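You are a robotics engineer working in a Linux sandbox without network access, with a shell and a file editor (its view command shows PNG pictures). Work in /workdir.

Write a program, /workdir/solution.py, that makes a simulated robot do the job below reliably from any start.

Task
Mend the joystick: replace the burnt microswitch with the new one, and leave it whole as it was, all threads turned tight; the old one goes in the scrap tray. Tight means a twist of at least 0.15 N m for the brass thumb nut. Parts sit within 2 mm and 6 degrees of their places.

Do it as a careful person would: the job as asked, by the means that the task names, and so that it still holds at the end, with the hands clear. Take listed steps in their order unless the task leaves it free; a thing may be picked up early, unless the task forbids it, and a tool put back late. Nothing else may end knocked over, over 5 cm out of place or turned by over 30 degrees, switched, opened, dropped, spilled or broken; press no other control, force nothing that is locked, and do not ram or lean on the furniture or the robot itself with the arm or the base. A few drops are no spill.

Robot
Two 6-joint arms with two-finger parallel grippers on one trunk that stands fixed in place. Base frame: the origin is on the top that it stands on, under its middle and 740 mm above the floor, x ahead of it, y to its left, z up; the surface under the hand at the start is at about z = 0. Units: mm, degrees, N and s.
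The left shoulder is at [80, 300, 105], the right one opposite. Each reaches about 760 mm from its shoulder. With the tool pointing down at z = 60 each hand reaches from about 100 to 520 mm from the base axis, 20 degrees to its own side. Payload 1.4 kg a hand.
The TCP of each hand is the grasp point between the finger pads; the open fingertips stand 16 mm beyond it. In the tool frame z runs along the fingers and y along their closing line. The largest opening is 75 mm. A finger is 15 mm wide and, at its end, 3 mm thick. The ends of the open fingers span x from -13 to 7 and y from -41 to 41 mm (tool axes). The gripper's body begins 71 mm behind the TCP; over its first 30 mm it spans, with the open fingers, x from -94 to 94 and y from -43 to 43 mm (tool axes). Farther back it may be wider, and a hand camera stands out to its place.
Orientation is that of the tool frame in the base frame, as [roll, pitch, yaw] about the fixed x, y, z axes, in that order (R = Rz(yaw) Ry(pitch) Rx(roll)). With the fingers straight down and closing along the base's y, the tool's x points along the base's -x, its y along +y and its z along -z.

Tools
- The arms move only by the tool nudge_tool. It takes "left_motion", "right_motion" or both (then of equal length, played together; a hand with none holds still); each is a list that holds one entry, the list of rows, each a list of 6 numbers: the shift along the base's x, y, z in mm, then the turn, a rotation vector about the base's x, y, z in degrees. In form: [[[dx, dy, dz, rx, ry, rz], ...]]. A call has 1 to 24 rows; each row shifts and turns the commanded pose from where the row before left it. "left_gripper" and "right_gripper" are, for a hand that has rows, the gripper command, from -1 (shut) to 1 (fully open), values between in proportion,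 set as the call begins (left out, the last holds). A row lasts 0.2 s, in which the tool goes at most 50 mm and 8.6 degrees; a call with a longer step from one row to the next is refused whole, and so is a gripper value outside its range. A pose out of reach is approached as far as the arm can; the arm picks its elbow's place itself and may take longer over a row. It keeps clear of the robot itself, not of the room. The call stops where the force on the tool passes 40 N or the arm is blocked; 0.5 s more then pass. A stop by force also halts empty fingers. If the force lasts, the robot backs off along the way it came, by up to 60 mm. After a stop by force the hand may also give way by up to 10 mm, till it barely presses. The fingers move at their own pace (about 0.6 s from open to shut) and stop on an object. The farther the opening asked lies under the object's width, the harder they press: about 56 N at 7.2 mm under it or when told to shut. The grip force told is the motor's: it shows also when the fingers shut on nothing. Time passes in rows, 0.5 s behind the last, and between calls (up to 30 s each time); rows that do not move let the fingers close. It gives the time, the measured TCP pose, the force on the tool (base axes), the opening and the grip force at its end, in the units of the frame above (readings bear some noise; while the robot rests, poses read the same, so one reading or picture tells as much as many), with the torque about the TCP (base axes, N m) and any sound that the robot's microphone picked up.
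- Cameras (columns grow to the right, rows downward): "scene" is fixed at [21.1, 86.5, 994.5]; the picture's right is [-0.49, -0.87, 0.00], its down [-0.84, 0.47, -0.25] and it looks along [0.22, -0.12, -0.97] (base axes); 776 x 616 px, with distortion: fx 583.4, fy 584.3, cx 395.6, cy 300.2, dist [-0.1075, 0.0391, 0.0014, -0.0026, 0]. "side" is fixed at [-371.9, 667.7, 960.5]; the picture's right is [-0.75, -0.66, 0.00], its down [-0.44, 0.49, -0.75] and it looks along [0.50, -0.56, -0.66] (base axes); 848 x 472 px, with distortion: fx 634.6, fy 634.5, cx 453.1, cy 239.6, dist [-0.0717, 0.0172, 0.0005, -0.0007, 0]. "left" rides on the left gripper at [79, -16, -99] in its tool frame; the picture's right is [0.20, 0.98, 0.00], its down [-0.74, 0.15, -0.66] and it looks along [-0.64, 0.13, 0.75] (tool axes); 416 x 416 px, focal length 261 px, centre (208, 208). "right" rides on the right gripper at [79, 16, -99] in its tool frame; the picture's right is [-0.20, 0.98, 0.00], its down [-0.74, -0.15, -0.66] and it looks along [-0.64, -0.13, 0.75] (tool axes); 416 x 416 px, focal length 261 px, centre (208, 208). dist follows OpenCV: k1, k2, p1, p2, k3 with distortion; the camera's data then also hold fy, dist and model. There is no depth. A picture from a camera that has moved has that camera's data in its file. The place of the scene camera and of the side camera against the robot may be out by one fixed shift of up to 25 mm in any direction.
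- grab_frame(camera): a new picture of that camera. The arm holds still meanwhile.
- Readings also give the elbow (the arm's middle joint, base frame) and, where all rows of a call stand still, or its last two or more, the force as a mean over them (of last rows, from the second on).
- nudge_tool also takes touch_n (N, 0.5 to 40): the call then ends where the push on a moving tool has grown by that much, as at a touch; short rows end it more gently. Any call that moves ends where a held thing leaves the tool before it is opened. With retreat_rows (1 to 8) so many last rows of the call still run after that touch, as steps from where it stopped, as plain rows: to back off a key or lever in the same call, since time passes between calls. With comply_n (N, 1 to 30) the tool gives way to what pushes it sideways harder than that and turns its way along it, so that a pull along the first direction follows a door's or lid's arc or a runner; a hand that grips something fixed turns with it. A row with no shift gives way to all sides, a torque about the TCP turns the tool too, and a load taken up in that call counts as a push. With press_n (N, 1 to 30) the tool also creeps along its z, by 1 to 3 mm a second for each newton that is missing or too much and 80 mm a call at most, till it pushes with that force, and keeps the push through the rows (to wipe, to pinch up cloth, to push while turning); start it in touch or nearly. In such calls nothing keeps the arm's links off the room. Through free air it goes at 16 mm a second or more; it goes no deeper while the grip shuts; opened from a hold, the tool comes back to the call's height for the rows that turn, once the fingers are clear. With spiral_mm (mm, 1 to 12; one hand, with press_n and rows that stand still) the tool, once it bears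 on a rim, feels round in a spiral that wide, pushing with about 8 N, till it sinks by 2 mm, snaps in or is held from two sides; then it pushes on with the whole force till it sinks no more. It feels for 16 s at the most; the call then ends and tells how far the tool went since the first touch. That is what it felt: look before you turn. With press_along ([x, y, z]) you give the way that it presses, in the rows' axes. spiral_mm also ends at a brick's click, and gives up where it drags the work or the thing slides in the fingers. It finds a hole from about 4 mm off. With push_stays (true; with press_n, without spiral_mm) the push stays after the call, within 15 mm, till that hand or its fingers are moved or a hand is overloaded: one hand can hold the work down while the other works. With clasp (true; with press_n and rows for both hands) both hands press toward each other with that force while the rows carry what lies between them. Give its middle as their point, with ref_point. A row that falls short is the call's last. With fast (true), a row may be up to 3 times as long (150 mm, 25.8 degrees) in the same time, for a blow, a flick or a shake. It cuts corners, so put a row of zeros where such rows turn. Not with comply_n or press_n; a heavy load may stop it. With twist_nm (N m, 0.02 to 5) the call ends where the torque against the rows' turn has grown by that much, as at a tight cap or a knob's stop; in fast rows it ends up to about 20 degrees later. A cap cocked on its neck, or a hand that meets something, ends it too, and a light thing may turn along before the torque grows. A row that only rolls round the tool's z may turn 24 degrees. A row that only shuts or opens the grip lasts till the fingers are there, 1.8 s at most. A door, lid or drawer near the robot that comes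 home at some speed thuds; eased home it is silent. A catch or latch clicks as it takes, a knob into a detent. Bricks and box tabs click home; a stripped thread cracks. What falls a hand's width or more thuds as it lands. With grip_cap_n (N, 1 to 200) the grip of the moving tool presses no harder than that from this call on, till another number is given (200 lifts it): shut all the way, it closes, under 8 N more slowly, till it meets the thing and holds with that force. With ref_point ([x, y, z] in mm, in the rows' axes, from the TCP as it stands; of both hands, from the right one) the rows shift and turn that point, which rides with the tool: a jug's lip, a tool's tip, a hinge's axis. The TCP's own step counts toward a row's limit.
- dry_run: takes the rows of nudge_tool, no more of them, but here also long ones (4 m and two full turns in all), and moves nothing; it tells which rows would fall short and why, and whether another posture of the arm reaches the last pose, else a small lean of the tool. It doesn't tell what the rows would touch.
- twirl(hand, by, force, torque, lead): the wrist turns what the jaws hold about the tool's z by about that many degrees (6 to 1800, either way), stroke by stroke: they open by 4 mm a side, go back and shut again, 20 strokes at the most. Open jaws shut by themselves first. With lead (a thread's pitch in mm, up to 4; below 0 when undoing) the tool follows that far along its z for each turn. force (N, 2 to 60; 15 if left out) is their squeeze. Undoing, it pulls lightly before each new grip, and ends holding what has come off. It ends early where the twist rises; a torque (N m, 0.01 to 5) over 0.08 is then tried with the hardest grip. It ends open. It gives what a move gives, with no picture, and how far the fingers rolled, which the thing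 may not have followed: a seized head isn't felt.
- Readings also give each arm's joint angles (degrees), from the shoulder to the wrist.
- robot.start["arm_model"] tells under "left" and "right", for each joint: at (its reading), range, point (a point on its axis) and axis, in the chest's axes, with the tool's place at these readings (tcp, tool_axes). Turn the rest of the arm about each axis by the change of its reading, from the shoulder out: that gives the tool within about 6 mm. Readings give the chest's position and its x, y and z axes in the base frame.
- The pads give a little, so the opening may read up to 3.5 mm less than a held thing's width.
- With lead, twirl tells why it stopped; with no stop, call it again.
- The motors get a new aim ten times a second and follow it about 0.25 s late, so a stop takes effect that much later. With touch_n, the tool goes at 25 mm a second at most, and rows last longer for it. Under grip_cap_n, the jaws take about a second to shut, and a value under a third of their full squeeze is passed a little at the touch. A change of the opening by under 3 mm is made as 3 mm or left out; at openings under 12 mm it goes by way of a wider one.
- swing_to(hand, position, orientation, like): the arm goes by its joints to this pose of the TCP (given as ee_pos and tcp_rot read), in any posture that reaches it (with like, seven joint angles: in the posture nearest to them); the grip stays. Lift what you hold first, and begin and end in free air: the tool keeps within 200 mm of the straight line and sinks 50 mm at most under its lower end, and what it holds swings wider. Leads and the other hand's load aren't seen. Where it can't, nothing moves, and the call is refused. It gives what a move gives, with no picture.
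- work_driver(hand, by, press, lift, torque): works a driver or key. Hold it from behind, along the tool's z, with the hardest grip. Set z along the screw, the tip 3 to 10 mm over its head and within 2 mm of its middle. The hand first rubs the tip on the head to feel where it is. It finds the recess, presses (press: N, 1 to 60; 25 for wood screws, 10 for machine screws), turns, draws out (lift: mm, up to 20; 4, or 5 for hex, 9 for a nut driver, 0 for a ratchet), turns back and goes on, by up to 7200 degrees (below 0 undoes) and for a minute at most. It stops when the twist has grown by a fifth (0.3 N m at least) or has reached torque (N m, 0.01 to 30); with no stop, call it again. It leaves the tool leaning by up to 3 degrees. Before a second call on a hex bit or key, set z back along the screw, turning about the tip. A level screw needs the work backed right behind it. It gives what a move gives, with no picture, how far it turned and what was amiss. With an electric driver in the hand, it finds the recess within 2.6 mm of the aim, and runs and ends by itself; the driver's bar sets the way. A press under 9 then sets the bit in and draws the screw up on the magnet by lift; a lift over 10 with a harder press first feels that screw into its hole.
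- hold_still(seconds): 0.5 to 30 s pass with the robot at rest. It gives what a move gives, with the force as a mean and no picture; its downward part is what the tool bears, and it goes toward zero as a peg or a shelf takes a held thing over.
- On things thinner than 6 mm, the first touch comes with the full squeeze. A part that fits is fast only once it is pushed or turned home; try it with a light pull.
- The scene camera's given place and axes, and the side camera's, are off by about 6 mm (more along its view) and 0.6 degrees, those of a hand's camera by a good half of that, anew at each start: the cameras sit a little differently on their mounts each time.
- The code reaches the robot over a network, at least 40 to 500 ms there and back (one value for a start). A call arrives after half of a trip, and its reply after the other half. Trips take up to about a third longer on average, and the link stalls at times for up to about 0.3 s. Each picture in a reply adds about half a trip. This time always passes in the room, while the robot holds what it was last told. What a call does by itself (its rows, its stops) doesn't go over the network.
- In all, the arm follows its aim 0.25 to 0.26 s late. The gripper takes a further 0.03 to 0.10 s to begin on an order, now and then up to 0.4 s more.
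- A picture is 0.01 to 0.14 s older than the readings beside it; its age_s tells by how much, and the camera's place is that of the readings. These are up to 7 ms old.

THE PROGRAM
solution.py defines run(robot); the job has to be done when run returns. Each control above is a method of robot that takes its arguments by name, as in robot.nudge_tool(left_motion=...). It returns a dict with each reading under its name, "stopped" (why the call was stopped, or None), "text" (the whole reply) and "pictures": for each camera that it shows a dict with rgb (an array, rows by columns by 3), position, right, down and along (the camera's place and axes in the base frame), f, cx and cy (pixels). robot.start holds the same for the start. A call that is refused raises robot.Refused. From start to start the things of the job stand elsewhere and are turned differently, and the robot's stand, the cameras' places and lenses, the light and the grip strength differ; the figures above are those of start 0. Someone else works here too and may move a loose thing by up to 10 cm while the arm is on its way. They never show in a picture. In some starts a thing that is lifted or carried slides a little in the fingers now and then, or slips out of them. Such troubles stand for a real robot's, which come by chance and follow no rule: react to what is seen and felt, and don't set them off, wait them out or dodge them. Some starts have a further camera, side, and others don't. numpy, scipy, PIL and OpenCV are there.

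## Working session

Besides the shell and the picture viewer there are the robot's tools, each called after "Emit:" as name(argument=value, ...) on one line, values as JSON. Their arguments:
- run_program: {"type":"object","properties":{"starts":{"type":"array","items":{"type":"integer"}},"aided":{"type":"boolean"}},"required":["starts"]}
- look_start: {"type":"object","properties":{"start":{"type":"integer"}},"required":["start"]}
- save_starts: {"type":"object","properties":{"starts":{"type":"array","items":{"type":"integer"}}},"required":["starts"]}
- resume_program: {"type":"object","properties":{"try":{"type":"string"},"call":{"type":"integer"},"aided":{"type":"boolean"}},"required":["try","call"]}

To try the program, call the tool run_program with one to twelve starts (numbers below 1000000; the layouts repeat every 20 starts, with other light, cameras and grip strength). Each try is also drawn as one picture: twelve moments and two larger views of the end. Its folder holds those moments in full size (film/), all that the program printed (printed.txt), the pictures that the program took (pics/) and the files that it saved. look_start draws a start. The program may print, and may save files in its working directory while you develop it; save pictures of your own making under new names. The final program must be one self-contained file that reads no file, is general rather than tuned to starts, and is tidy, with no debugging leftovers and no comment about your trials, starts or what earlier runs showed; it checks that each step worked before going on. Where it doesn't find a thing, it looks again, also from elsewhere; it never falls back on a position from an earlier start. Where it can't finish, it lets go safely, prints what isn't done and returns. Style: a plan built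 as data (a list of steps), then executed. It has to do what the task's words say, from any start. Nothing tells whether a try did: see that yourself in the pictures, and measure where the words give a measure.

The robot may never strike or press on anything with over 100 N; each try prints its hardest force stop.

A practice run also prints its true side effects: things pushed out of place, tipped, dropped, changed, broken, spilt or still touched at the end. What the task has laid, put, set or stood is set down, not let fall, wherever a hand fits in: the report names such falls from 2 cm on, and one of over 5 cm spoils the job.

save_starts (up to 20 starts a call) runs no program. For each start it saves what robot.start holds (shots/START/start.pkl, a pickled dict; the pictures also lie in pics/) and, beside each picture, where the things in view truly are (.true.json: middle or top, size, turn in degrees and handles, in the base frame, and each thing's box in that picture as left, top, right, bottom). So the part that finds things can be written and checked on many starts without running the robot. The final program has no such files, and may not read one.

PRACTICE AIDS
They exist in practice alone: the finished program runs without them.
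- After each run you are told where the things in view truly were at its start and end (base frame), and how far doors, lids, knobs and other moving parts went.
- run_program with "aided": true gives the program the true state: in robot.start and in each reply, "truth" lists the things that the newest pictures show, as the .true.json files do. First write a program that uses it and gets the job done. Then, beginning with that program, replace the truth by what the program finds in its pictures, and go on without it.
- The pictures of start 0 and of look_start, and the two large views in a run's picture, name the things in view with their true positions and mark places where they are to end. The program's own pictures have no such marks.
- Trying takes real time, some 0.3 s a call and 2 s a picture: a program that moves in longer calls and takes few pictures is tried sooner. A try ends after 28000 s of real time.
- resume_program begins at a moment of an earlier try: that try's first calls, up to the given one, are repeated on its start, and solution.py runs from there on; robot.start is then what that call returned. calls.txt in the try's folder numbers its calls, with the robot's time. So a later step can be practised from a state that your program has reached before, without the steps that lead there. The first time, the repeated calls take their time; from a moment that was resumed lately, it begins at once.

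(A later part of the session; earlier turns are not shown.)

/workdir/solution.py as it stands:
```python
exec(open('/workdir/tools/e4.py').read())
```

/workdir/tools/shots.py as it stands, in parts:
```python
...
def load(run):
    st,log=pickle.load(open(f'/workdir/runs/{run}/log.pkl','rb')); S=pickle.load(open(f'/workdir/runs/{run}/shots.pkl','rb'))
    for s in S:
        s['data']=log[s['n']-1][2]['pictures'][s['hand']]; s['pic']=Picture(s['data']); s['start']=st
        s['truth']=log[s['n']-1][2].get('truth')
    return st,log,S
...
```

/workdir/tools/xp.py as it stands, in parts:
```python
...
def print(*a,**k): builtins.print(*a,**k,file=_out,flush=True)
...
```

```bash
cd /workdir; cat dev/h_finder.py dev/d_parts.py
```

```text
# ---------------------------------------------------------------- finding things

CELL = 2.0
GROUND = np.stack(np.meshgrid(np.arange(-60, 540, CELL), np.arange(-480, 480, CELL)), axis=-1)


def from_above(picture, camera, z, hiding):
    """The picture laid on a level plane: the colours of its cells, and which of them are in plain view."""
    points = apply(inv(camera), np.dstack([GROUND, np.full(GROUND.shape[:2], z)]))
    pixels, coarse = picture.project(points), picture.grid(4)
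    depth = minimum_filter(picture.trace(coarse.reshape(-1, 2), hiding)[0].reshape(coarse.shape[:2]), 3)
    cells = np.clip(pixels // 4, 0, np.array(depth.shape[::-1]) - 1).astype(int)
    seen = picture.within(pixels) & (points[..., 2] > 30) & (norm(points, axis=-1) < 650)
    return picture.sample(pixels), seen & (depth[cells[..., 1], cells[..., 0]] > points[..., 2] + 14)


def patch_places(colours, seen, kind, by_label, most=3):
    """Where the view from above has a patch of the size and colour of a kind's top: (x, y, yaw), the best first.

    A label is a bright patch that is dark all round.
    """
    like = likeness(colours, np.full(seen.shape, COLOUR[kind.colour]))
    brightness, darkest = colours.max(axis=-1), colours.min(axis=-1)
    if kind.colour == "brown":   # the tray's floor has the same hue
        like *= 255 * brightness < 0.75 * cv2.medianBlur(np.uint8(255 * brightness), 31)
    like[grey_opening((like > 0.4) | ~seen, int(1.4 * max(kind.size) / CELL))] = 0   # too large to be it
    reach = int(norm(kind.size[:2]) / 2 / CELL) + 8
    offsets = np.stack(np.meshgrid(*[np.arange(-reach, reach + 1) * CELL] * 2), axis=-1)

    def mean(values, window):
        total, count = (cv2.filter2D(np.float32(a), -1, np.float32(window), borderType=cv2.BORDER_CONSTANT)
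                        for a in (values * seen, seen))
        return total / np.maximum(count, 0.7 * window.sum())

    yaws = np.arange(0, 180, 12) if kind.symmetry else [0]
    scores = []
    for yaw in yaws:
        own = np.abs(offsets @ flat(0, 0, 0, yaw)[:2, :2])
        out = (own - np.array(kind.size[:2]) / 2).max(axis=-1) if kind.symmetry else norm(own, axis=-1) - kind.size[0] / 2
        if by_label:
            rim = np.uint8((out > -3.8) & (out < -1.2))
            level = (cv2.dilate(brightness, rim) + mean(brightness, rim)) / 2
            bright = mean(darkest, (own - np.array(kind.label) / 2).max(axis=-1) < -1)
            scores.append(1.3 * (bright - level) / (bright + 0.1) * (mean(like, rim) > 0.3))
        else:
            scores.append(mean(like, out < -0.5) - 0.8 * mean(like, (out > 3) & (out < 11)))
    best, places = np.max(scores, axis=0), []
    while len(places) < most and best.max() > 0.3:
        cell = np.unravel_index(best.argmax(), best.shape)
        places.append((*GROUND[cell], yaws[np.argmax([score[cell] for score in scores])]))
        best[norm(GROUND - GROUND[cell], axis=-1) < 0.7 * min(kind.size[:2])] = 0
    return places


def slanted_poses(picture, camera, kind, scenery):
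    """The poses of a plate's middle at which, however it slants, it would just cover the largest patch of its colour.

    Only what shows against the scenery counts, since the mat on the table has the colour of one plate.
    """
    pixels, random = picture.grid(4), np.random.default_rng(0)
    like = likeness(picture.sample(pixels), np.full(pixels.shape[:2], COLOUR[kind.colour]))
    depth = picture.trace(pixels.reshape(-1, 2), scenery)[0].reshape(like.shape)
    counts = np.isfinite(depth) | (like < 0.5) | (kind.colour != "green")
    patches = cv2.morphologyEx(np.uint8(counts & (like > 0.5)), cv2.MORPH_CLOSE, np.ones((3, 3)))
    _, labels, stats, _ = cv2.connectedComponentsWithStats(patches)
    areas = np.r_[0, stats[1:, cv2.CC_STAT_AREA]]
    if areas.max() < 40:
        return []
    patch, side = labels == areas.argmax(), np.sqrt(areas.max())
    around = counts & (cv2.distanceTransform(np.uint8(~patch), cv2.DIST_L2, 3) < 0.6 * side)
    chosen = tuple(random.permutation(np.argwhere(around))[:900].T)
    rays, worth, depth = picture.rays(pixels[chosen]), 2 * like[chosen] - 1, depth[chosen]
    middle = picture.rays(pixels[patch].mean(axis=0)) * picture.f * np.sqrt(0.6 * np.prod(kind.size[:2])) / (4 * side)
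    places = np.tile(middle, (400, 1))
    turns = Rotation.from_matrix(camera[:3, :3].T) * Rotation.from_rotvec(np.outer(np.linspace(0, np.pi, 400), UP))
    for spread in np.geomspace(1, 0.02, 30):
        places = places * (1 + 0.15 * spread * random.normal(size=(400, 1))) + 10 * spread * random.normal(size=(400, 3))
        turns = turns * Rotation.from_rotvec(spread * random.normal(size=(400, 3)) * (0.4, 0.4, 0.2))
        own_rays, own_places = rays @ turns.as_matrix(), turns.inv().apply(places)[:, None]
        reach = own_places[..., 2:] / own_rays[..., 2:]
        covers = np.all(np.abs(own_rays * reach - own_places)[..., :2] < np.array(kind.size[:2]) / 2, axis=-1)
        lowest = apply(camera, places)[:, 2] - np.abs(camera[2, :3] @ turns.as_matrix()) @ kind.size / 2
        best = np.argsort(3 * np.maximum(-lowest, 0) - (covers & (reach[..., 0] < depth + 6)) @ worth)[np.arange(400) % 40]
        places, turns = places[best], turns[best]
    T, sight = pose(places[0]), unit(places[0])
    T[:3, :3] = turns[0].as_matrix()
    mirrored = T.copy()
    mirrored[:3, :3] = (np.eye(3) - 2 * np.outer(sight, sight)) @ T[:3, :3] * (1, 1, -1)
    return [U @ pose(turn=(180 * (U[2, 2] < 0), 0, 0)) for U in (camera @ T, camera @ mirrored)]


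@dataclass
class Sighting:
    """How a thing may lie: at which of its rests, where, and whether that may be aslant, at any height."""
    rest: float
    guess: np.ndarray        # the pose that the fit began from
    aslant: bool
    T: np.ndarray = None     # the fitted pose
    found: Fit = None
    agrees: float = 0.0      # how well edges and colours agree with the picture, from 0 to 1


class Finder(Bench):
    """Looks for things whose places are not known."""

    def __init__(self, robot):
        super().__init__(robot)
        self.board = self.add("board", BOARD)
        self.beyond = self.add("room beyond the board", BEYOND)
        self.joystick = self.add("joystick", JOYSTICK)
        self.tray = self.add("scrap tray", TRAY)
        self.grounds = [self.board, self.beyond, self.tray]

    def on_board(self, points):
        """How far inside the board's rim these points lie."""
        inside = np.array(self.board.kind.size[:2]) / 2 - np.abs(apply(inv(self.board.place), points)[..., :2])
        return inside.min(axis=-1)

    def map_board(self, pictures):
        """The board is the large blue patch in the two hands' pictures. The hands stay on this side of its far edge."""
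        blue = np.zeros(GROUND.shape[:2], np.uint8)
        for hand, picture in zip(self.hands, pictures):
            colours, seen = from_above(picture, hand.camera(), BOARD_TOP, hand.own_parts())
            seen &= hand.side * GROUND[..., 1] > -60
            blue |= seen & (likeness(colours, np.full(seen.shape, COLOUR["blue"])) > 0.5)
        count, labels, stats, _ = cv2.connectedComponentsWithStats(cv2.morphologyEx(blue, cv2.MORPH_OPEN, np.ones((7, 7))))
        large = [k for k in range(1, count) if stats[k, cv2.CC_STAT_AREA] * CELL ** 2 > 8000]
        if not large:
            raise Trouble("the board is not in view")
        (x, y), _, yaw = cv2.minAreaRect(GROUND[np.isin(labels, large)].astype(np.float32))
        self.board.hand_to(None, flat(x, y, 0, wrap(yaw, 90)), (10, 10, 0.1, 0.02, 0.02, 2))
        self.beyond.place = None
        for hand, picture in zip(self.hands, pictures):
            self.sight(hand, self.board, picture)
        self.beyond.hand_to(None, self.board.place)

    def uppermost(self, thing):
        """The kind of the highest large part of a thing, which is what shows from above, and the height of its top."""
        tops = [(t.kind, t.kind.size[2] + t.place[2, 3]) for t in self.group(thing)[1:] if t.kind.large]
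        return max([(thing.kind, thing.kind.size[2]), *tops], key=lambda top: top[1])

    def footholds(self, thing, eye, point, height):
        """Where the foot of a thing may be, whose top of that height seems to lie at a point; each with what bears it."""
        def foot(z):
            return eye + (point - eye) * (z + height - eye[2]) / (point[2] - eye[2]) - height * UP

        feet = [(foot(0), self.board)] * bool(self.on_board(foot(0)) < 25)
        for other in self.things if thing.kind.leans else [self.board]:
            if other.placed() and other is not thing and not other.base().lost and not isinstance(other.bearer, Hand):
                T = other.true_pose()
                feet += [(p, other) for p in map(foot, T[2, 3] + np.array(other.kind.decks))
                         if other.shape.distance(apply(inv(T), [p])) < (25 if other is self.board else 6)]
        return [(p, other) for p, other in feet if abs(p[2] + height - point[2]) < 45]

    def guesses(self, hand, picture, thing):
        """How a thing may lie, going by the patches of its colour in a picture."""
        kind, (upper, top), eye = thing.kind, self.uppermost(thing), hand.camera()
        hiding = sum(self.scenery(hand, self.group(thing) + self.grounds), [])
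        levels = [BOARD_TOP]
        if kind.leans and kind.large:
            for T in slanted_poses(picture, eye, kind, hiding + [(BOARD.shape, inv(eye) @ self.board.place)]):
                yield from (Sighting(rest, T @ flat(0, 0, -top / 2) @ kind.lying(rest), True) for rest in kind.rests)
        elif kind.leans and not self.joystick.lost:
            levels.append(BOARD_TOP + self.uppermost(self.joystick)[1] + 4)
        for z, by_label in product(levels, {False, bool(kind.label)}):
            for x, y, yaw in patch_places(*from_above(picture, eye, z + top, hiding), upper, by_label):
                yaw = wrap(yaw, 180) if kind.leans or not thing.placed() else yaw_of(thing.place) + wrap(yaw - yaw_of(thing.place), 180)
                for rest in kind.rests if thing.placed() else (0,):
                    height = top + (kind.extent(rest)[2] - kind.size[2]) / 2
                    turns = range(0, 360, 45) if rest % 180 else range(0, max(kind.symmetry, 1), 180)
                    for (p, bearer), turn in product(self.footholds(thing, eye[:3, 3], np.array([x, y, z + top]), height), turns):
                        yield Sighting(rest, flat(*p, yaw + turn) @ kind.lying(rest), bearer not in self.grounds)

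    def rate(self, hand, picture, thing, sighting):
        """Fit a thing from a guessed pose, whose distance from the camera is the least sure."""
        before, thing.place, thing.rest, thing.lost = (thing.place, thing.rest, thing.lost), sighting.guess, sighting.rest, False
        ray = apply(inv(thing.heart()), hand.camera()[:3, 3])
        tilt, turn = 6 if sighting.aslant else 1.5, 15 if sighting.rest % 180 else 6
        doubt = np.diag(np.square(thing.telling((3, 3, 2, tilt, tilt, turn))))
        doubt[:3, :3] += np.outer(ray, ray) * 0.03 ** 2
        found = sighting.found = self.match(hand, picture, self.group(thing), doubt)
        if found.good:
            thing.adjust(found.step)
            upper = next(t for t in self.group(thing) if t.kind is self.uppermost(thing)[0])
            sighting.agrees = found.share * paint_share(self.colours(hand, picture, upper))
            sighting.agrees *= np.exp(-0.02 * found.step @ np.linalg.solve(doubt + 1e-6 * np.eye(6), found.step))
            if thing.kind.leans:
                others = sum(self.scenery(hand, [thing, *self.grounds]), [])
                sighting.out = stands_out(picture, (thing.shape, inv(hand.camera()) @ thing.place), others)
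                sighting.agrees *= min(1.0, 0.2 + 1.1 * sighting.out)
            sighting.agrees *= 0.9 ** (sighting.aslant + (sighting.rest != before[1] and not thing.kind.large))
        ground = thing.footing(thing.place)
        level = flat(*ground[:2, 3], thing.footing(sighting.guess)[2, 3], yaw_of(ground)) @ thing.kind.lying(thing.rest)
        sighting.T = thing.place if sighting.aslant else level
        thing.place, thing.rest, thing.lost = before

    def spot(self, hand, picture, thing):
        """Where a picture seems to show a thing, the likeliest place first; not where one of its like is known to be."""
        taken = [t.true_pose() for t in self.things if t.kind is thing.kind and t is not thing and t.placed() and not t.lost]
        sightings = [s for s in self.guesses(hand, picture, thing) if STAND.shape.distance(s.guess[None, :3, 3]) > 25
                     and self.beyond.shape.distance(apply(inv(self.beyond.place), s.guess[None, :3, 3])) > 0]
        for sighting in sightings:
            self.rate(hand, picture, thing, sighting)
        best = []
        for sighting in sorted(sightings, key=lambda s: -s.agrees * np.sqrt(s.found.amount)):
            if sighting.agrees > 0.2 and all(norm(gap(sighting.T, T)[:3]) > 16 for T in taken):
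                best.append(sighting)
                taken.append(sighting.T)
        return best

    def over(self, hand, point, yaw, height, back=0, opening=None):
        """Take a hand to where its camera has a point in plain view, from about this height, or from further back."""
        yaw = hand.bearing(point) + np.clip(wrap(yaw - hand.bearing(point)), -100, 100)
        for rise in range(height, 230, 25):
            T = tool_at(apply(flat(*point[:2], point[2] + rise, yaw), (25 - back - 0.4 * (rise - 40), 0, 0)), yaw, 10)
            q = hand.joints_for(T, give=25)
            if q is not None and self.clearance(hand, q, max(hand.width, opening or 0)) > 14:
                self.travel(hand, T, opening, give=25)
                return True
        return False

    def close_look(self, thing, sighting):
        """Look for a thing from just above where it was sighted, and again if it shows elsewhere or poorly."""
        for turn in (0, -70, 60):
            thing.place = sighting.T
            top = thing.heart()[:3, 3]
            height = 40 + int((0.3 + 0.5 * np.sin(np.radians(tilt_of(sighting.T))) * thing.kind.large) * max(thing.kind.size))
            hand = next((hand for hand in sorted(self.hands, key=lambda hand: hand.distance(top))
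                         if self.over(hand, top, hand.bearing(top) + hand.side * turn, height, opening=75)), None)
            sightings = self.spot(hand, hand.look(), thing) if hand else []
            if sightings and sightings[0].agrees > 0.4 and norm(gap(sightings[0].T, sighting.T)[:2]) < 35:
                sighting, thing.rest = sightings[0], sightings[0].rest
                thing.hand_to(None, sighting.guess, (30, 30, 30, 20, 20, 20) if sighting.aslant else (30, 30, 0.3, 0.1, 0.1, 20))
                self.learn(hand, thing, sighting.found)
                return True
            if sightings:
                sighting = sightings[0]
            elif turn:
                break
        return False

    def outlooks(self, near):
        """Take a hand to one place after another to look round from: toward a pose, and then to the stations."""
        stations = [(hand, self.station(hand, station)) for station in STATIONS for hand in self.hands]
        if near is not None:
            point = np.r_[near[:2, 3], BOARD_TOP]
            for turn, hand in product((0, 70, -70), sorted(self.hands, key=lambda hand: hand.distance(point))):
                if self.over(hand, point, hand.bearing(point) + hand.side * turn, 160, back=100, opening=75):
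                    yield hand
            stations.sort(key=lambda station: norm(gap(station[1], near)[:2]))
        for hand, goal in stations:
            self.travel(hand, goal, 75, give=35)
            yield hand

    def find(self, thing):
        """Make sure of a thing's place: if it is lost, look round for it."""
        if not thing.lost:
            return
        last, tried = thing.place, []
        for hand in self.outlooks(last):
            for sighting in self.spot(hand, hand.look(), thing)[:2]:
                if sighting.agrees > 0.4 or all(norm(gap(sighting.T, T)[:3]) > 30 for T in tried):
                    tried.append(sighting.T)
                    if self.close_look(thing, sighting):
                        return
        thing.place = last
        raise Trouble(f"the {thing.name} is nowhere to be seen")


# ---------------------------------------------------------------- the hand and the joystick's parts

FINGER = ((-60, -70, 5.9, 3.8, 28), (-48, -62.2, 5.9, 3.1, 22.3), (-25, -41.2, 5.9, 1.74, 12.6),
          (-12.1, -28.9, 5.75, 0.69, 7.4), (14.35, -5.9, 5.7, 0.0, 2.75))   # z, x from, x to, y from, y to
TIP = 14.35


def finger_shape(side):
    rings = []
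    for z, x0, x1, inner, outer in FINGER:
        y0, y1 = sorted((side * inner, side * outer))
        rings.append(np.array([(x1, y1, z), (x0, y1, z), (x0, y0, z), (x1, y0, z)]))
    return Shape(4).loft(rings, "black").done()


FINGERS = {side: finger_shape(side) for side in (1, -1)}
PALM = Shape().prism(rectangle(100, 150, at=(-28, 0)), -100, -60, "black").done()
WHOLE_HAND = (Shape().prism(rectangle(195, 150, at=(3, 0)), -260, -60, "any")
              .prism(rectangle(80, 130, at=(-32, 0)), -60, TIP, "any").done())


def fingers_at(width):
    return [(shape, flat(0, side * width / 2)) for side, shape in FINGERS.items()]


def block(*spans):
    """Points on the faces of a box."""
    grid = np.stack(np.meshgrid(*(np.linspace(a, b, int((b - a) / 22) + 2) for a, b in spans)), axis=-1).reshape(-1, 3)
    return grid[np.any((grid == grid.min(axis=0)) | (grid == grid.max(axis=0)), axis=1)]


HAND_BODY = np.vstack([block((-82, 36), (-48, 48), (-130, -70)), block((50, 100), (-38, 38), (-130, -78)),
                       block((-95, 5), (-42, 42), (-260, -150))])


def hand_hull(width):
    return np.vstack([HAND_BODY, *(apply(T, np.vstack([s.mid[::2], *s.corners])) for s, T in fingers_at(width))])


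# The robot stops where one of these balls on a hand (x, y, z, radius) would meet a rod of its body (ends, radius).
# They are given for the left hand.
HAND_BALLS = np.array([(1, 60, -57, 22), (6, -62, -55, 18), (-47, 30, -62, 54), (-85, -59, -68, 31), (90, -19, -109, 27),
                       (-75, 2, -127, 50), (-7, 36, -5, 30), (-6, -34, -8, 33), (-44, -20, -72, 64), (45, -9, -101, 20),
                       (109, -28, -62, 0), (-153, 33, -226, 20)], float)
BODY_RODS = np.array([(36, 0, 0, -158, 0, 500, 8), (0, 0, 0, 0, 0, 32, 39), (60, 300, 0, 60, 300, 101, 51),
                      (74, 217, 50, 74, 383, 50, 13), (74, 217, 20, 74, 383, 20, 13)], float)


def nominal_mount(hand):
    side = 1 if hand == "left" else -1
    axes = np.array([[side * 0.203, 0.979, 0], [-0.738, side * 0.153, -0.657], [-0.644, side * 0.133, 0.754]])
    T = pose((79.15, -16.4 * side, -99.3))
    T[:3, :3] = Rotation.from_matrix(axes.T).as_matrix()
    return T


# Heights in the joystick, from its underside.
HOUSING_TOP, LINK_SEAT, GATE_SEAT, GUARD_SEAT, NUT_SEAT, STUD_TOP = 77.6, 87.6, 94.6, 103.6, 111.6, 118.5
STUD_Y, PEG_HEIGHT, PITCH = 45.0, 9.0, 1.0
SWITCH_SEATS = [flat(0, 0, HOUSING_TOP, yaw) @ flat(0, 25) for yaw in (0, 90, 180, 270)]
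BOARD_TOP, TRAY_FLOOR = 10.0, 4.0


@dataclass(eq=False)
class Kind:
    """A kind of thing. Its frame lies in the middle of its underside, and it is gripped across its x."""
    shape: Shape
    size: tuple = ()
    colour: str = "any"
    label: tuple = ()            # size of a white patch in the middle of its top
    symmetry: float = 180        # the turn after which it looks the same; 0 if it is round
    decks: tuple = ()            # heights at which something may come to lie on it
    rests: tuple = (0,)          # the angles by which it is tipped when it lies on one face or another
    axis: tuple = (1, 0, 0)      # that it is tipped about
    leans: tuple = ()            # of the tool that grips it, the best first
    room: float = 14             # how much wider than it the jaws open
    tip_gap: float = 2.8         # of the fingertips over what it stands on
    give: float = 0.3            # by which the tool's axes may be off, in degrees
    across: tuple = ()           # the most and the least that it measures, if it can be gripped across its y too

    @property
    def large(self):
        return min(self.size[:2]) > 40

    def extent(self, rest):
        return np.abs(pose(turn=np.multiply(self.axis, rest))[:3, :3]) @ self.size

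    def lying(self, rest, tipped=0):
        """Its pose over the origin at one of its rests; from there it may be tipped up about an edge."""
        T = flat(0, 0, self.extent(rest)[2] / 2) @ pose(turn=np.multiply(self.axis, rest)) @ flat(0, 0, -self.size[2] / 2)
        edge = pose(np.sign(tipped) * np.cross(self.axis, UP) * self.extent(rest) / 2)
        return edge @ pose(turn=np.multiply(self.axis, tipped)) @ inv(edge) @ T


def joystick_kind():
    s = Shape().prism(rectangle(100, 150), 0, 8, "grey")
    for k in (1, -1):
        s.prism(rectangle(60, 5, at=(0, k * 62.5)), 8, 65, "grey", top=False)
        for j in (1, -1):
            s.prism(circle(4, (j * 20, k * 62), 8), 66.6, 68, "grey", foot=False)
        s.prism(circle(5.6, (0, k * STUD_Y), 12), HOUSING_TOP, LINK_SEAT, "white", foot=False)
        s.prism(circle(2.9, (0, k * STUD_Y), 8), LINK_SEAT, STUD_TOP - 0.5, "any", foot=False)
    s.prism(rectangle(65, 135), 65, 66.6, "grey", top=False, sides=False)
    s.prism(rectangle(70.4, 106.4, 2, n=2), 66.6, HOUSING_TOP - 1, "white")
    s.prism(circle(11.5), HOUSING_TOP, 86.3, "black").prism(circle(6, n=12), 86.3, 103, "black", foot=False)
    return Kind(s.done((0, 0, 90)), (70, 106, HOUSING_TOP), "white", decks=(8, HOUSING_TOP, STUD_TOP))


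def plate_kind(colour, height, windows):
    s = Shape().prism(rectangle(56, 106, 4.5), 5, height, colour)
    for k in (1, -1):
        foot, hole = rectangle(40, 14, at=(0, k * STUD_Y)), circle(3.7, (0, k * STUD_Y), 12)
        s.prism(foot, 0, 5, colour, top=False).mark(foot, 5, colour, -UP).mark(hole, height).mark(hole, 0, facing=-UP)
    for window in windows:
        s.mark(window, height).mark(window, 5, facing=-UP)
    return Kind(s.done((0, 0, height - 1)), (56, 106, height), colour, decks=(height,), rests=(0, 180),
                leans=(10, 18, 26), tip_gap=min(height - 2, 5.5))


def switch_kind(colour, label):
    s = Shape(3).prism(rectangle(28, 16, 1.5, n=1), 0, 10, colour)
    s.prism(rectangle(13.5, 8.4), 10, 10.02, label, foot=False, sides=False)
    for k in (1, -1):
        hole = circle(2, (k * 10.6, k * 4.5), 6)
        s.mark(hole, 10).mark(hole, 0, facing=-UP)
    for x in (-6, 5):
        s.prism(rectangle(0.8, 5, at=(x, 10.5)), 3, 7, "brass")
    s.prism(rectangle(21, 0.7, at=(-0.5, -10.8)), 3, 7, "any").prism(rectangle(4, 2, at=(5, -9)), 3.5, 6.5, "red")
    return Kind(s.done((0, 0, 8)), (28, 16, 10), colour, (13, 8) if label == "white" else (), symmetry=360, decks=(10,),
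                rests=(0, 180, 90, -90), axis=(0, 1, 0), leans=(14, 22, 6, 30, -8, 38, -20), room=10, across=(24, 16))


def nut_kind():
    s = Shape().prism(circle(12), 3, 12.5, "brass", foot=False).mark(circle(12), 3, "brass", -UP)
    s.prism(circle(9.5), 0, 3, "brass", top=False, foot=False, sides=False).mark(circle(9.5), 0, "brass", -UP)
    s.mark(circle(3, n=8), 0, facing=-UP)
    return Kind(s.done((0, 0, 10)), (24, 24, 12.5), "brass", symmetry=0, rests=(0, 180, 90, -90),
                leans=(0,), room=16, tip_gap=4.2, give=7)


def tray_kind():
    s = Shape().prism(rectangle(90, 70, 7), 0, TRAY_FLOOR, "orange", top=False, sides=False)
    for k in (1, -1):
        s.prism(rectangle(80, 3, at=(0, k * 33.5)), 0, 22, "orange", foot=False, sides=False)
        s.prism(rectangle(3, 60, at=(k * 43.5, 0)), 0, 22, "orange", foot=False, sides=False)
    return Kind(s.done((0, 0, 15)), (90, 70, 22), "orange", decks=(TRAY_FLOOR,))


def stand_kind():
    s = Shape().prism(circle(45, n=8), 0, 45, "any")
    for y in (300, -300):
        s.prism(circle(45, (60, y), 8), 0, 130, "any").prism(rectangle(70, 200, at=(60, y)), 0, 14, "any")
    return Kind(s.done())


def beyond_kind():
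    """The room round the board, in its frame, that belongs to the leaflet and other things."""
    s = Shape(200).prism(rectangle(200, 500, at=(275, 0)), 0, 270, "any")
    for y in (490, -490):
        s.prism(rectangle(500, 300, at=(100, y)), 0, 65, "any")
    return Kind(s.done())


JOYSTICK, TRAY, NUT, STAND, BEYOND = joystick_kind(), tray_kind(), nut_kind(), stand_kind(), beyond_kind()
GUARD = plate_kind("red", 8, [rectangle(30, 4, at=(0, k * 10)) for k in range(-2, 3)])
GATE = plate_kind("yellow", 9, [rectangle(24, 24)])
LINK = plate_kind("green", 7, [circle(13)])
SWITCH, BURNT_SWITCH = switch_kind("black", "white"), switch_kind("brown", "black")
BOARD = Kind(Shape(20).prism(rectangle(260, 600), 0, BOARD_TOP - 0.2, "any", top=False, sides=False)
             .prism(rectangle(260, 600), BOARD_TOP - 0.2, BOARD_TOP, "blue", foot=False, sides=False).done(),
             (260, 600, BOARD_TOP), "blue", decks=(BOARD_TOP,))
```

```bash
cd /workdir; cat tools/xp.py; cat tools/seg.sh; bash tools/seg.sh 021_start108 28 72 200
```

```text
# experiment harness: exec'd by solution.py during development
import glob,sys,pickle,json,time,os,builtins,traceback,copy
exec(open('/workdir/tools/ld.py').read())
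_out=open('dev.txt','w')
def print(*a,**k): builtins.print(*a,**k,file=_out,flush=True)
class Log:
    def __init__(s,robot): s.r=robot; s.first=s.start=robot.start; s.Refused=robot.Refused; s.log=[]; s.verbose=False
    def __getattr__(s,n):
        if n.startswith('__'): raise AttributeError(n)
        def f(**k):
            r=getattr(s.r,n)(**k); s.log.append((n,k,r))
            ex=[l for l in r['text'].split('\n') if not any(l.startswith(p) for p in ['left_','right_','time','chest','taken','left joints','right joints'])]
            if n!='grab_frame' and (r['stopped'] or n!='nudge_tool' or s.verbose or ex): print('   #%d'%len(s.log),n,{a:b for a,b in k.items() if 'motion' not in a},r['stopped'],ex,r.get('time_s'))
            return r
        return f
    def save(s): pickle.dump((s.start,s.log),open('log.pkl','wb')); pickle.dump(SHOTS,open('shots.pkl','wb'))
def last_truth(L,*names):
    for n,k,r in L.log[::-1]:
        if 'truth' in r: return [(t['name'][:6],t['centre'],t['yaw'],t['tilt']) for t in r['truth'] if 'tilt' in t and any(a in t['name'] for a in names)]
SHOTS=[]; CUR={}
def state(b):
    return copy.deepcopy(dict(hands=[{k:v for k,v in h.__dict__.items() if k not in('chain','robot','held','belief','reply')} for h in b.hands],doubt=b.belief.doubt,
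        things=[(t.name,[k for k,v in globals().items() if v is t.kind and k.isupper()],t.place,t.bearer and t.bearer.name,t.lost,t.seat,{k:v for k,v in t.__dict__.items() if k not in('belief','name','kind','shape','place','bearer','lost','seat','span')}) for t in b.things]))
def restore(b,st):
    for h,d in zip(b.hands,st['hands']): h.__dict__.update(copy.deepcopy(d)); h.held=None
    for k,(name,kind,place,bearer,lost,seat,extra) in enumerate(copy.deepcopy(st['things'])):
        if name.startswith('room') and not isinstance(kind,list) and place is not None: place=place@flat(-248,0)
        kind=globals()[kind[0]] if isinstance(kind,list) else [BOARD,BEYOND][kind[2]>20]
        if k>=len(b.things): b.add(name,kind)
        t=b.things[k]; t.kind,t.shape,t.place,t.lost,t.seat=kind,kind.shape,place,lost,seat; t.__dict__.update(extra)
        t.bearer=next((x for x in b.hands+b.things if x.name==bearer),None)
        if isinstance(t.bearer,Hand): t.bearer.held=t
    b.belief.doubt=st['doubt'].copy()
def keep(b,tag):
    L=b.hands[0].robot; n=len(L.log)+CUR.get('offset',0)
    pickle.dump(dict(state=state(b),start=L.first,call=n),open(f'state_{n}.pkl','wb')); print('KEPT',tag,'call',n)
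def resume(L,cls,path):
    st=pickle.load(open(path,'rb')); L.first=L.start=st['start']; CUR['offset']=st['call']; b=CUR['b']=cls(L); restore(b,st['state'])
    for h in b.hands: h.reply=L.r.start
    return b
def wrapm(cls,name,before=None,after=None):
    if not hasattr(cls,name): return
    f=getattr(cls,name)
    def g(self,*a,**k):
        if before: before(self,*a,**k)
        r=f(self,*a,**k)
        if after: after(r,self,*a,**k)
        return r
    setattr(cls,name,g)
def num(h): return '#%d'%len(h.robot.log)
def where():
    return '/'.join(f.name for f in traceback.extract_stack() if f.filename=='/tmp/allsrc.py' and f.name not in('look','match','<genexpr>','watch','run','work','attempt'))
def _look(r,h):
    if 'b' in CUR: SHOTS.append(dict(tag=where(),n=len(h.robot.log),hand=h.name,state=state(CUR['b'])))
wrapm(Hand,'look',after=_look)
def _match(r,b,h,pic,group,doubt):
    if 'rate' not in where(): print('    fit',num(h),where().split('/')[-1],group[0].name,'%.2f %d'%(r.share,r.amount),r.step if r.good else 'BAD')
wrapm(Bench,'match',after=_match)
wrapm(Finder,'spot',after=lambda r,b,h,p,t: print('    spot',num(h),where().split('/')[-1],h.name,t.name,[('%.2f'%s.agrees,*s.T[:3,3].round().astype(int).tolist(),round(yaw_of(s.T)),'%.2f'%s.found.share,int(s.rest),'A%d'%tilt_of(s.T) if s.aslant else '') for s in r[:3]]))
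def report(h,T,tag): print('   ',tag,num(h),'miss',gap(h.true_pose(),T),'F',h.force,'w',h.width,h.squeeze,'t',h.reply.get('time_s'))
wrapm(Hand,'line',after=lambda r,h,T,*a,**k: report(h,T,where().split('/')[-1] if 'settle' not in where() else 'trim'))
wrapm(Hand,'jaws',after=lambda r,h,o,**k: print('    jaws',num(h),o,h.width,h.squeeze,h.force))
wrapm(Bench,'go',after=lambda r,b,h,T,*a: print('    go',num(h),h.name,T[:3,3].round(),round(heading(T)),'miss',gap(h.true_pose(),T),'t',h.reply.get('time_s')))
wrapm(Mender,'stroke',after=lambda r,b,h,nut,s,e,*a,**k: print('    stroke',num(h),round(s),round(e),a,k,'miss',gap(h.true_pose(),b.on_nut(nut,e)),'F',h.force,'M',h.reply[h.name+'_ft_torque'][2],'w',h.width,h.squeeze,'h %.2f'%(nut.place[2,3]-NUT_SEAT),'t',h.reply.get('time_s')))
for _n in ("turn_over",'pick','set_down','park','mount','scrap','unscrew','start_nut','screw_on','tighten','identify','close_look'):
    def _b(b,p,*a,_n=_n,**k): print('==',_n,p.name,num(b.hands[0]),*[x.name if isinstance(x,Hand) else (x[:3,3].round(1),round(yaw_of(x))) for x in a if isinstance(x,(Hand,np.ndarray))])
    wrapm(Mender,_n,before=_b)
def place_from_truth(b,n):
    tr=list({(t['name'],t['centre'][2]<50):t for f in glob.glob(f'/workdir/shots/{n%20}/pics/*.true.json') for t in json.load(open(f))['things'] if 'centre' in t}.values())
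    c=[t['centre'] for t in tr if t['name']=='dust guard'][0]
    b.joystick.hand_to(None,flat(c[0],c[1],10),(1,1,.1,.1,.1,.5)); b.board.hand_to(None,flat(c[0]+72,c[1])); b.beyond.hand_to(None,b.board.place)
    for t in tr:
        if t['name']=='scrap tray': b.tray.hand_to(None,flat(*t['centre'][:2],10,t['yaw']),(2,2,.1,.1,.1,1))
        if t['name']=='microswitch' and t['centre'][2]<50: b.named('new switch').hand_to(None,flat(*t['centre'][:2],t['centre'][2]-5,t['yaw']),(3,3,.1,.1,.1,2))
    if b.tray.lost: b.tray.hand_to(None,flat(c[0]-8,c[1]-215,10),(2,2,.1,.1,.1,1))
def start_number(): return int(os.getcwd().split('start')[-1])

wrapm(Mender,'__init__',after=lambda r,b,*a: CUR.__setitem__('b',b))
wrapm(Hand,'come_down',after=lambda r,h,T: report(h,T,'come_down'))
wrapm(Mender,'check_hold',before=lambda b,h,n: 'tighten' in where() and 'stroke' not in where() and print('    twist',num(h),h.twist,h.squeeze,h.width))
wrapm(Mender,'work_down',after=lambda r,b,h,*a: print('    WORK',r,num(h)))
def _sink(r,b,h,T,short): print('    SINK',r,short)
wrapm(Carrier,'sink',after=_sink)
_attempt=attempt
def attempt(m,skill,name,troubles):
    L=m.hands[0].robot; print('STEP',skill,name,num(m.hands[0]),'t',L.log[-1][2].get('time_s') if L.log else 0)
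    return _attempt(m,skill,name,troubles)
_run=run
def run(robot):
    L=Log(robot)
    import signal
    def late(*a): raise TimeoutError('real time is up')
    signal.signal(signal.SIGALRM,late); signal.alarm(int(60*globals().get('MINUTES',48)))
    try: _run(L)
    except Exception: print('CRASH',traceback.format_exc()[-1500:])
    finally:
        signal.alarm(0); L.save(); print('END',max(r.get('time_s',0) for n,k,r in L.log),len(L.log),'cpu',time.process_time())
#!/bin/bash
# seg.sh RUN from to  : log lines between call numbers
awk -v a=$2 -v b=$3 '{ if (match($0,/#[0-9]+/)) n=substr($0,RSTART+1,RLENGTH-1)+0; if (n>=a && n<=b) print }' /workdir/runs/$1/dev.txt | sed -E 's/ +/ /g; s/\[ /[/g; s/ \]/]/g; s/ miss//; s/ t [0-9.]+$//; s/array//g' | cut -c1-${4:-170}
 fit #28 sight joystick 0.82 273 [0.27 0.58 -1.73 0.04 0.36 0.12]
 come_down #29 [-0.42 -0.6 1.2 -0.07 -0.02 -0.02] F [0.2 0.1 1.5] w 39.9 0.0
 fit #30 sight joystick 0.82 289 [-1.06 0.03 -0.6 0.1 -0.03 -0.09]
 come_down #31 [0.3 0.63 0.16 0.18 -0.17 0.06] F [0. 0.9 0.3] w 39.9 0.1
 stroke #32 -181 59 (7,) {} [-0.84 -0.44 0.04 0.16 -0.12 -0.38] F [2.1 0. 2.2] M -0.01 w 22.8 49.1 h 0.67
 stroke #33 59 -181 () {} [0.51 -0.42 -0.26 0.21 0.14 0.] F [0.5 -1.4 0.8] M 0.04 w 39.5 0.1 h 0.67
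 fit #34 sight joystick 0.83 283 [0.64 0.18 0.17 -0.13 0.07 0.19]
 stroke #35 -181 59 (3,) {} [-1.23 -0.84 -0.87 0.16 -0.21 -0.66] F [2.1 0. -0.6] M 0.0 w 22.8 19.1 h 1.33
 stroke #36 59 -181 () {} [1.16 0.45 -1.14 0.25 0.27 0.12] F [-0.3 -1. 0.6] M -0.01 w 39.9 0.0 h 1.33
 stroke #37 -181 59 (3,) {} [-1.93 -1.14 -1.07 0.26 -0.53 -0.27] F [2.4 -1.2 2.3] M 0.0 w 22.8 18.4 h 2.00
 stroke #38 59 -181 () {} [-0.46 0.32 -0.25 -0.26 -0.24 0.17] F [0.6 -0.8 0.3] M 0.01 w 39.9 0.1 h 2.00
 stroke #39 -181 59 (3,) {} [-0.56 0.1 -0.32 0.23 -0.3 -0.26] F [1.6 -0.7 1.2] M -0.04 w 23.2 18.4 h 2.67
 stroke #40 59 -181 () {} [0.5 0.17 0.87 0.06 0.04 0.3] F [-0.3 -1.4 0.6] M 0.04 w 39.9 0.1 h 2.67
 fit #41 sight joystick 0.81 289 [0.82 -0.22 -0.24 -0.09 0.03 0.19]
 stroke #42 -181 59 (3,) {} [-1.23 -0.46 0.73 -0.07 -0.2 -0.72] F [0.9 0.6 1.7] M -0.01 w 22.8 18.9 h 3.33
 stroke #43 59 -181 () {} [0.75 -0.83 0.25 -0.01 0.11 -0.09] F [-0.4 -0.1 0.7] M 0.04 w 39.9 0.1 h 3.33
 stroke #44 -181 59 (3,) {} [-2.04 -1.39 0.16 -0.06 -0.38 -0.83] F [2.2 -0.6 0.7] M -0.01 w 22.8 19.4 h 4.00
 stroke #45 59 -181 () {} [-0.5 2.69 -0.96 -0.16 -0.01 0.3] F [-0.7 -1.5 -0.1] M 0.0 w 39.9 0.0 h 4.00
 stroke #46 -181 59 (3,) {} [7.95 1.67 -0.86 1.28 -0.98 -0.04] F [2.7 0.3 1.2] M -0.05 w 23.2 18.4 h 4.67
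 stroke #47 59 -181 () {} [1.23 -0.25 0.07 -0.06 0.09 0.11] F [-0.2 -0.8 0.3] M 0.04 w 39.9 0.0 h 4.67
 fit #48 sight joystick 0.78 283 [5.84 2.42 -0.49 -0.13 0.17 -4.24]
 #49 nudge_tool {'fast': True, 'left_gripper': -0.43999999999999995} stopped in row 14 (left hand): the held thing left the tool; the commanded pose is now the measured one ['stopped in row 14 (left h
Trouble: the hand was stopped in turning the left nut.
 recover #50 [-0.1 -0.84 2.78 -0.52 -0.36 0.02] F [-0.7 0.7 -1.3] w 19.8 0.0
== unscrew left nut #50
 go #52 left [258. -16. 163.] -180 [-2.95 -3.94 -2.26 0.88 -0.32 0.14]
 fit #53 sight joystick 0.79 284 [-1.01 -1. -0.07 0.05 -0.09 -0.43]
 fit #53 gauge left nut 0.85 13 [0.32 0.3 0.45 -0.02 0.05 0.]
 come_down #54 [3.52 4.17 2.91 -0.87 -0.77 0.43] F [0.4 -0.8 0.7] w 39.5 0.1
 come_down #55 [1.01 1.11 1.05 -0.31 -0.08 0.03] F [-0.3 0.3 0.6] w 39.5 0.1
 fit #56 sight joystick 0.80 282 [1.04 1.27 -0.25 -0.02 0.12 0.09]
 come_down #57 [0.15 1.04 0.73 0. -0.14 0.01] F [-0.3 0.4 -0.6] w 39.5 0.0
 fit #58 sight joystick 0.80 285 [-0.1 -0.31 0.04 -0.13 0.12 0.07]
 come_down #59 [0.43 -1.24 1.63 -0.02 -0.15 0.06] F [-0.5 0.1 0.7] w 39.5 0.1
 come_down #60 [-0.43 -0.37 -0.19 -0.04 0. 0.05] F [0. -0.4 -0.3] w 39.5 0.1
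 stroke #61 -180 60 (7,) {} [12.01 1.19 -1.18 0.47 -0.77 0.39] F [2.9 -0.7 0.6] M -0.03 w 22.4 49.2 h 5.33
 comes_off #62 [11.44 1.95 -5.5 0.7 -0.64 0.7] F [3.4 -0.1 -2.4] w 22.4 48.6
 comes_off #63 [11.71 2.3 -8.57 1.17 -0.61 0.8] F [1.3 1.2 -8.1] w 22.4 48.7
 comes_off #64 [12. 1.71 -1.41 0.44 -1.04 1.13] F [4.5 -2.4 0.8] w 22.4 48.4
 stroke #65 60 -180 () {} [4.27 1.88 0.42 -0.17 -0.2 0.35] F [-0.7 0.5 -0.7] M 0.01 w 39.5 0.0 h 5.33
 fit #66 sight joystick 0.38 138 BAD
 fit #67 sight joystick 0.78 285 [8.48 2.7 -0.01 0.05 0.24 -6.39]
 #68 nudge_tool {'fast': True, 'left_gripper': -0.43999999999999995} stopped in row 10 (left hand): the held thing left the tool; the commanded pose is now the measured one ['stopped in row 10 (left h
Trouble: the hand was stopped in turning the left nut.
 recover #69 [6.55 -8.37 1.03 -2.63 -1.79 0.08] F [-0.3 1.1 -1.2] w 20.5 0.0
== unscrew left nut #69
 go #71 left [271. -14. 164.] -178 [-3.21 0.82 -1.72 0.32 -0.18 0.02]
 fit #72 sight joystick 0.77 283 [-0.6 -0.75 -0.11 0.03 0.08 -0.2]
 fit #72 gauge left nut 0.85 12 [0.25 -0.14 0.6 -0.07 0.04 -0.]
```

```bash
cd /workdir; cat > /tmp/a1.py <<'E'
import pickle,numpy as np,sys
np.set_printoptions(precision=1,suppress=True,linewidth=200)
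st,log=pickle.load(open('runs/021_start108/log.pkl','rb'))
for i in (42,43,44,45,46,47,49,61):
    n,k,r=log[i-1]
    rows=np.array(k['left_motion'][0]); print(i,{a:b for a,b in k.items() if 'motion' not in a},len(rows),r['time_s'],r['left_joint angles'],r['left_ee_pos'],r['left_tcp_rot'])
    print(np.cumsum(rows[:,:3],0).T); print(rows[:,3:].T)
print(log[44][2]['text'])
E
python /tmp/a1.py
```

```text
42 {'fast': True, 'left_gripper': -0.43999999999999995} 14 126.6 [55.0, 14.8, 0.0, 82.4, 77.9, 89.0, 114.5] [240.6, -33.1, 152.1] [-176.0, -3.0, -120.7]
[[ 0.  -4.3 -2.8  2.4  2.4  2.7  1.7  2.5  3.1  3.9  4.5  4.8  0.1 -0.4]
 [ 0.  -3.6 -2.9 -0.2 -0.3 -0.3 -1.2 -1.3 -0.7 -0.4 -0.2  0.  -2.4 -2.5]
 [ 0.  -0.7 -1.  -2.  -3.  -3.7 -4.3 -4.1 -4.2 -3.3 -2.3 -1.4 -0.6  0.1]]
[[ 0.  -0.2 -0.1 -0.4 -0.5 -0.6 -0.8 -0.5 -0.8 -0.7 -0.7 -0.7 -0.5 -0.5]
 [ 0.   1.2  0.8  1.6  1.8  1.8  2.5  2.   1.8  1.8  1.7  1.5  1.3  1. ]
 [ 0.  10.5 14.4 18.3 20.  21.9 23.1 23.6 23.2 21.9 20.  17.4 13.4 10.9]]
43 {'fast': True, 'left_gripper': 0.06666666666666665} 14 130.3 [67.7, 14.8, 0.0, 82.2, 77.7, 89.1, -112.5] [238.1, -34.2, 151.4] [174.8, -1.1, -0.1]
[[ 0.   5.1  6.6  1.1  0.6 -0.1 -0.8 -1.8 -2.5 -2.8 -2.9 -4.7  0.5  1. ]
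 [ 0.   2.3  3.3  0.4  0.2 -0.  -0.2  0.1 -0.1 -0.   0.1 -0.6  2.2  2.4]
 [ 0.   0.5 -0.9 -1.9 -2.8 -3.5 -3.9 -4.4 -4.  -3.2 -2.2 -1.8 -0.9 -0.3]]
[[  0.    0.7   1.    0.8   0.8   0.8   0.8   0.6   0.6   0.6   0.5   0.1   0.2   0.2]
 [  0.   -1.   -1.7  -1.4  -1.5  -1.7  -1.8  -1.9  -1.9  -1.9  -1.8  -1.   -1.4  -1.1]
 [  0.  -10.7 -14.2 -18.3 -20.  -22.  -23.2 -23.6 -23.2 -21.9 -20.  -17.4 -13.4 -10.9]]
44 {'fast': True, 'left_gripper': -0.43999999999999995} 14 134.3 [55.3, 14.7, 0.0, 82.4, 77.8, 89.1, 114.6] [239.8, -34.0, 152.5] [-175.8, -2.9, -120.8]
[[ 0.  -3.6 -4.   1.   1.2  1.5  0.4  1.2  1.8  2.6  3.1  3.5 -1.2 -1.6]
 [ 0.  -1.6 -1.7  0.9  0.8  0.6 -0.3 -0.4  0.2  0.5  0.7  1.  -1.4 -1.5]
 [ 0.   0.8  0.1 -0.9 -1.8 -2.5 -3.  -2.9 -3.  -2.2 -1.3 -0.4  0.4  1. ]]
[[ 0.   0.1 -0.4 -0.5 -0.5 -0.6 -0.9 -0.6 -0.8 -0.7 -0.7 -0.7 -0.6 -0.5]
 [ 0.   0.5  1.3  1.6  1.7  1.8  2.5  1.9  1.8  1.8  1.7  1.5  1.2  1. ]
 [ 0.  10.8 14.3 18.3 20.  21.9 23.1 23.6 23.2 21.9 20.  17.4 13.4 10.9]]
45 {'fast': True, 'left_gripper': 0.06666666666666665} 14 138.0 [67.7, 13.8, 0.0, 83.5, 77.2, 89.1, -112.0] [236.8, -30.7, 151.1] [174.6, -1.2, 0.3]
[[ 0.   5.6  7.   1.5  1.   0.3 -0.5 -1.5 -2.2 -2.4 -2.5 -4.3  0.9  1.4]
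 [ 0.   2.1  3.1  0.  -0.2 -0.4 -0.6 -0.1 -0.2  0.   0.2 -0.4  2.4  2.6]
 [ 0.   0.4 -0.9 -1.9 -2.8 -3.4 -3.7 -4.2 -3.8 -3.  -2.2 -1.8 -1.  -0.4]]
[[  0.    0.6   1.    0.8   0.9   0.9   0.8   0.6   0.7   0.6   0.6   0.1   0.3   0.2]
 [  0.   -0.9  -1.7  -1.4  -1.5  -1.7  -1.8  -2.   -1.9  -1.9  -1.8  -1.   -1.4  -1.1]
 [  0.  -10.5 -14.2 -18.3 -20.  -22.  -23.2 -23.6 -23.2 -21.9 -20.  -17.4 -13.4 -10.9]]
46 {'fast': True, 'left_gripper': -0.43999999999999995} 14 141.9 [54.2, 16.1, 0.0, 80.6, 79.1, 90.4, 114.4] [250.1, -30.8, 151.5] [-176.0, -1.4, -119.9]
[[ 0.  -2.4 -2.7  2.2  2.3  2.7  1.6  2.5  3.1  4.   4.7  5.1  0.5  0. ]
 [ 0.  -5.  -5.1 -2.4 -2.5 -2.6 -3.6 -3.7 -3.1 -3.  -2.7 -2.5 -4.9 -5. ]
 [ 0.   1.8  0.9 -0.1 -1.  -1.8 -2.2 -2.  -2.  -1.2 -0.1  0.9  1.7  2.3]]
[[ 0.   0.4 -0.3 -0.4 -0.4 -0.5 -0.7 -0.4 -0.7 -0.6 -0.6 -0.6 -0.5 -0.4]
 [ 0.   0.6  1.2  1.5  1.5  1.7  2.3  1.8  1.7  1.7  1.6  1.4  1.2  1. ]
 [ 0.  10.4 14.3 18.3 20.  22.  23.1 23.6 23.2 22.  20.  17.4 13.5 10.9]]
47 {'fast': True, 'left_gripper': 0.06666666666666665} 14 145.7 [67.6, 14.7, 0.0, 82.1, 77.9, 89.0, -112.3] [238.5, -33.6, 152.8] [174.7, -1.1, 0.1]
[[ 0.   2.1  7.   1.3  0.7 -0.1 -0.9 -2.  -2.7 -3.  -3.  -4.7  0.5  1.1]
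 [ 0.  -2.4  3.1  0.1 -0.  -0.2 -0.3  0.2  0.2  0.3  0.4 -0.2  2.5  2.7]
 [ 0.   0.7 -1.  -2.  -3.  -3.8 -4.2 -4.8 -4.3 -3.5 -2.6 -2.1 -1.3 -0.7]]
[[  0.    0.1   1.4   0.7   0.7   0.7   0.7   0.4   0.5   0.5   0.4   0.    0.2   0.1]
 [  0.   -1.2  -1.3  -1.3  -1.4  -1.5  -1.6  -1.8  -1.7  -1.8  -1.7  -0.9  -1.3  -1. ]
 [  0.  -11.4 -13.4 -18.3 -20.  -22.  -23.2 -23.6 -23.2 -22.  -20.  -17.4 -13.4 -10.9]]
49 {'fast': True, 'left_gripper': -0.43999999999999995} 14 150.2 [52.2, 18.1, 0.0, 77.7, 80.7, 91.6, 101.5] [259.8, -20.4, 150.4] [-176.2, 0.8, -130.6]
[[ 0.   9.3  5.7 10.3 10.2 10.5 11.2 10.5 11.  11.8 12.5 12.9  8.6  8.2]
 [ 0.   2.3  0.2  2.8  2.7  2.5  2.5  1.5  2.2  2.4  2.6  2.9  0.5  0.4]
 [ 0.  -0.1 -0.5 -1.4 -2.4 -3.2 -3.6 -3.5 -3.6 -2.8 -1.9 -0.9 -0.1  0.5]]
[[ 0.   0.   0.  -0.4 -0.4 -0.5 -0.5 -0.8 -0.6 -0.6 -0.6 -0.6 -0.5 -0.4]
 [ 0.   1.1  0.7  1.4  1.6  1.7  1.7  2.3  1.7  1.7  1.5  1.4  1.2  0.9]
 [ 0.  11.4 13.5 18.2 20.  22.  23.2 23.6 23.2 22.  20.  17.4 13.5 10.9]]
61 {'fast': True, 'left_gripper': -0.5466666666666666} 14 179.0 [52.1, 16.9, 0.0, 79.5, 78.8, 89.7, 113.8] [263.8, -28.9, 151.8] [-175.8, -2.2, -118.4]
[[0.  0.6 0.3 5.  4.9 5.2 5.9 5.4 5.9 6.8 7.5 7.9 3.5 3.2]
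 [0.  1.2 1.1 3.8 3.7 3.5 3.5 2.5 3.3 3.5 3.8 4.  1.6 1.6]
 [0.  7.8 7.  6.  5.  4.3 3.9 4.  4.1 4.9 6.  6.9 7.8 8.4]]
[[ 0.  -1.  -0.3 -0.3 -0.4 -0.5 -0.5 -0.8 -0.6 -0.6 -0.6 -0.6 -0.5 -0.4]
 [ 0.  -0.5  1.2  1.4  1.6  1.7  1.7  2.2  1.7  1.7  1.5  1.4  1.2  0.9]
 [ 0.  11.1 14.3 18.2 20.  22.  23.2 23.6 23.2 22.  20.  17.4 13.5 10.9]]
time_s: 138.0
left_ee_pos: [236.8, -30.7, 151.1]
left_tcp_rot: [174.6, -1.2, 0.3]
left_contact_force: [-0.7, -1.5, -0.1]
left_ft_torque: [0.02, 0.0, 0.0]
left_grip_width: 39.9
left_gripper_force: 0.0
left_joint angles: [67.7, 13.8, 0.0, 83.5, 77.2, 89.1, -112.0]
left_elbow: [92.0, 223.1, 360.8]
right_ee_pos: [212.2, -417.5, 180.5]
right_tcp_rot: [-177.1, 8.2, -138.6]
right_contact_force: [0.6, 1.2, 0.5]
right_ft_torque: [0.01, -0.06, 0.01]
right_grip_width: 74.9
right_gripper_force: 0.1
right_joint angles: [-31.2, -17.8, 0.0, 105.8, 86.7, 83.1, -72.1]
right_elbow: [8.0, -268.2, 356.1]
left joints allow a turn about the tool's z of: [0.0, -240.0]
chest position: [0.1, 0.1, 105.1]
chest axes: [[1.0, 0.0, 0.0], [0.0, 1.0, 0.0], [0.0, 0.0, 1.0]]
```

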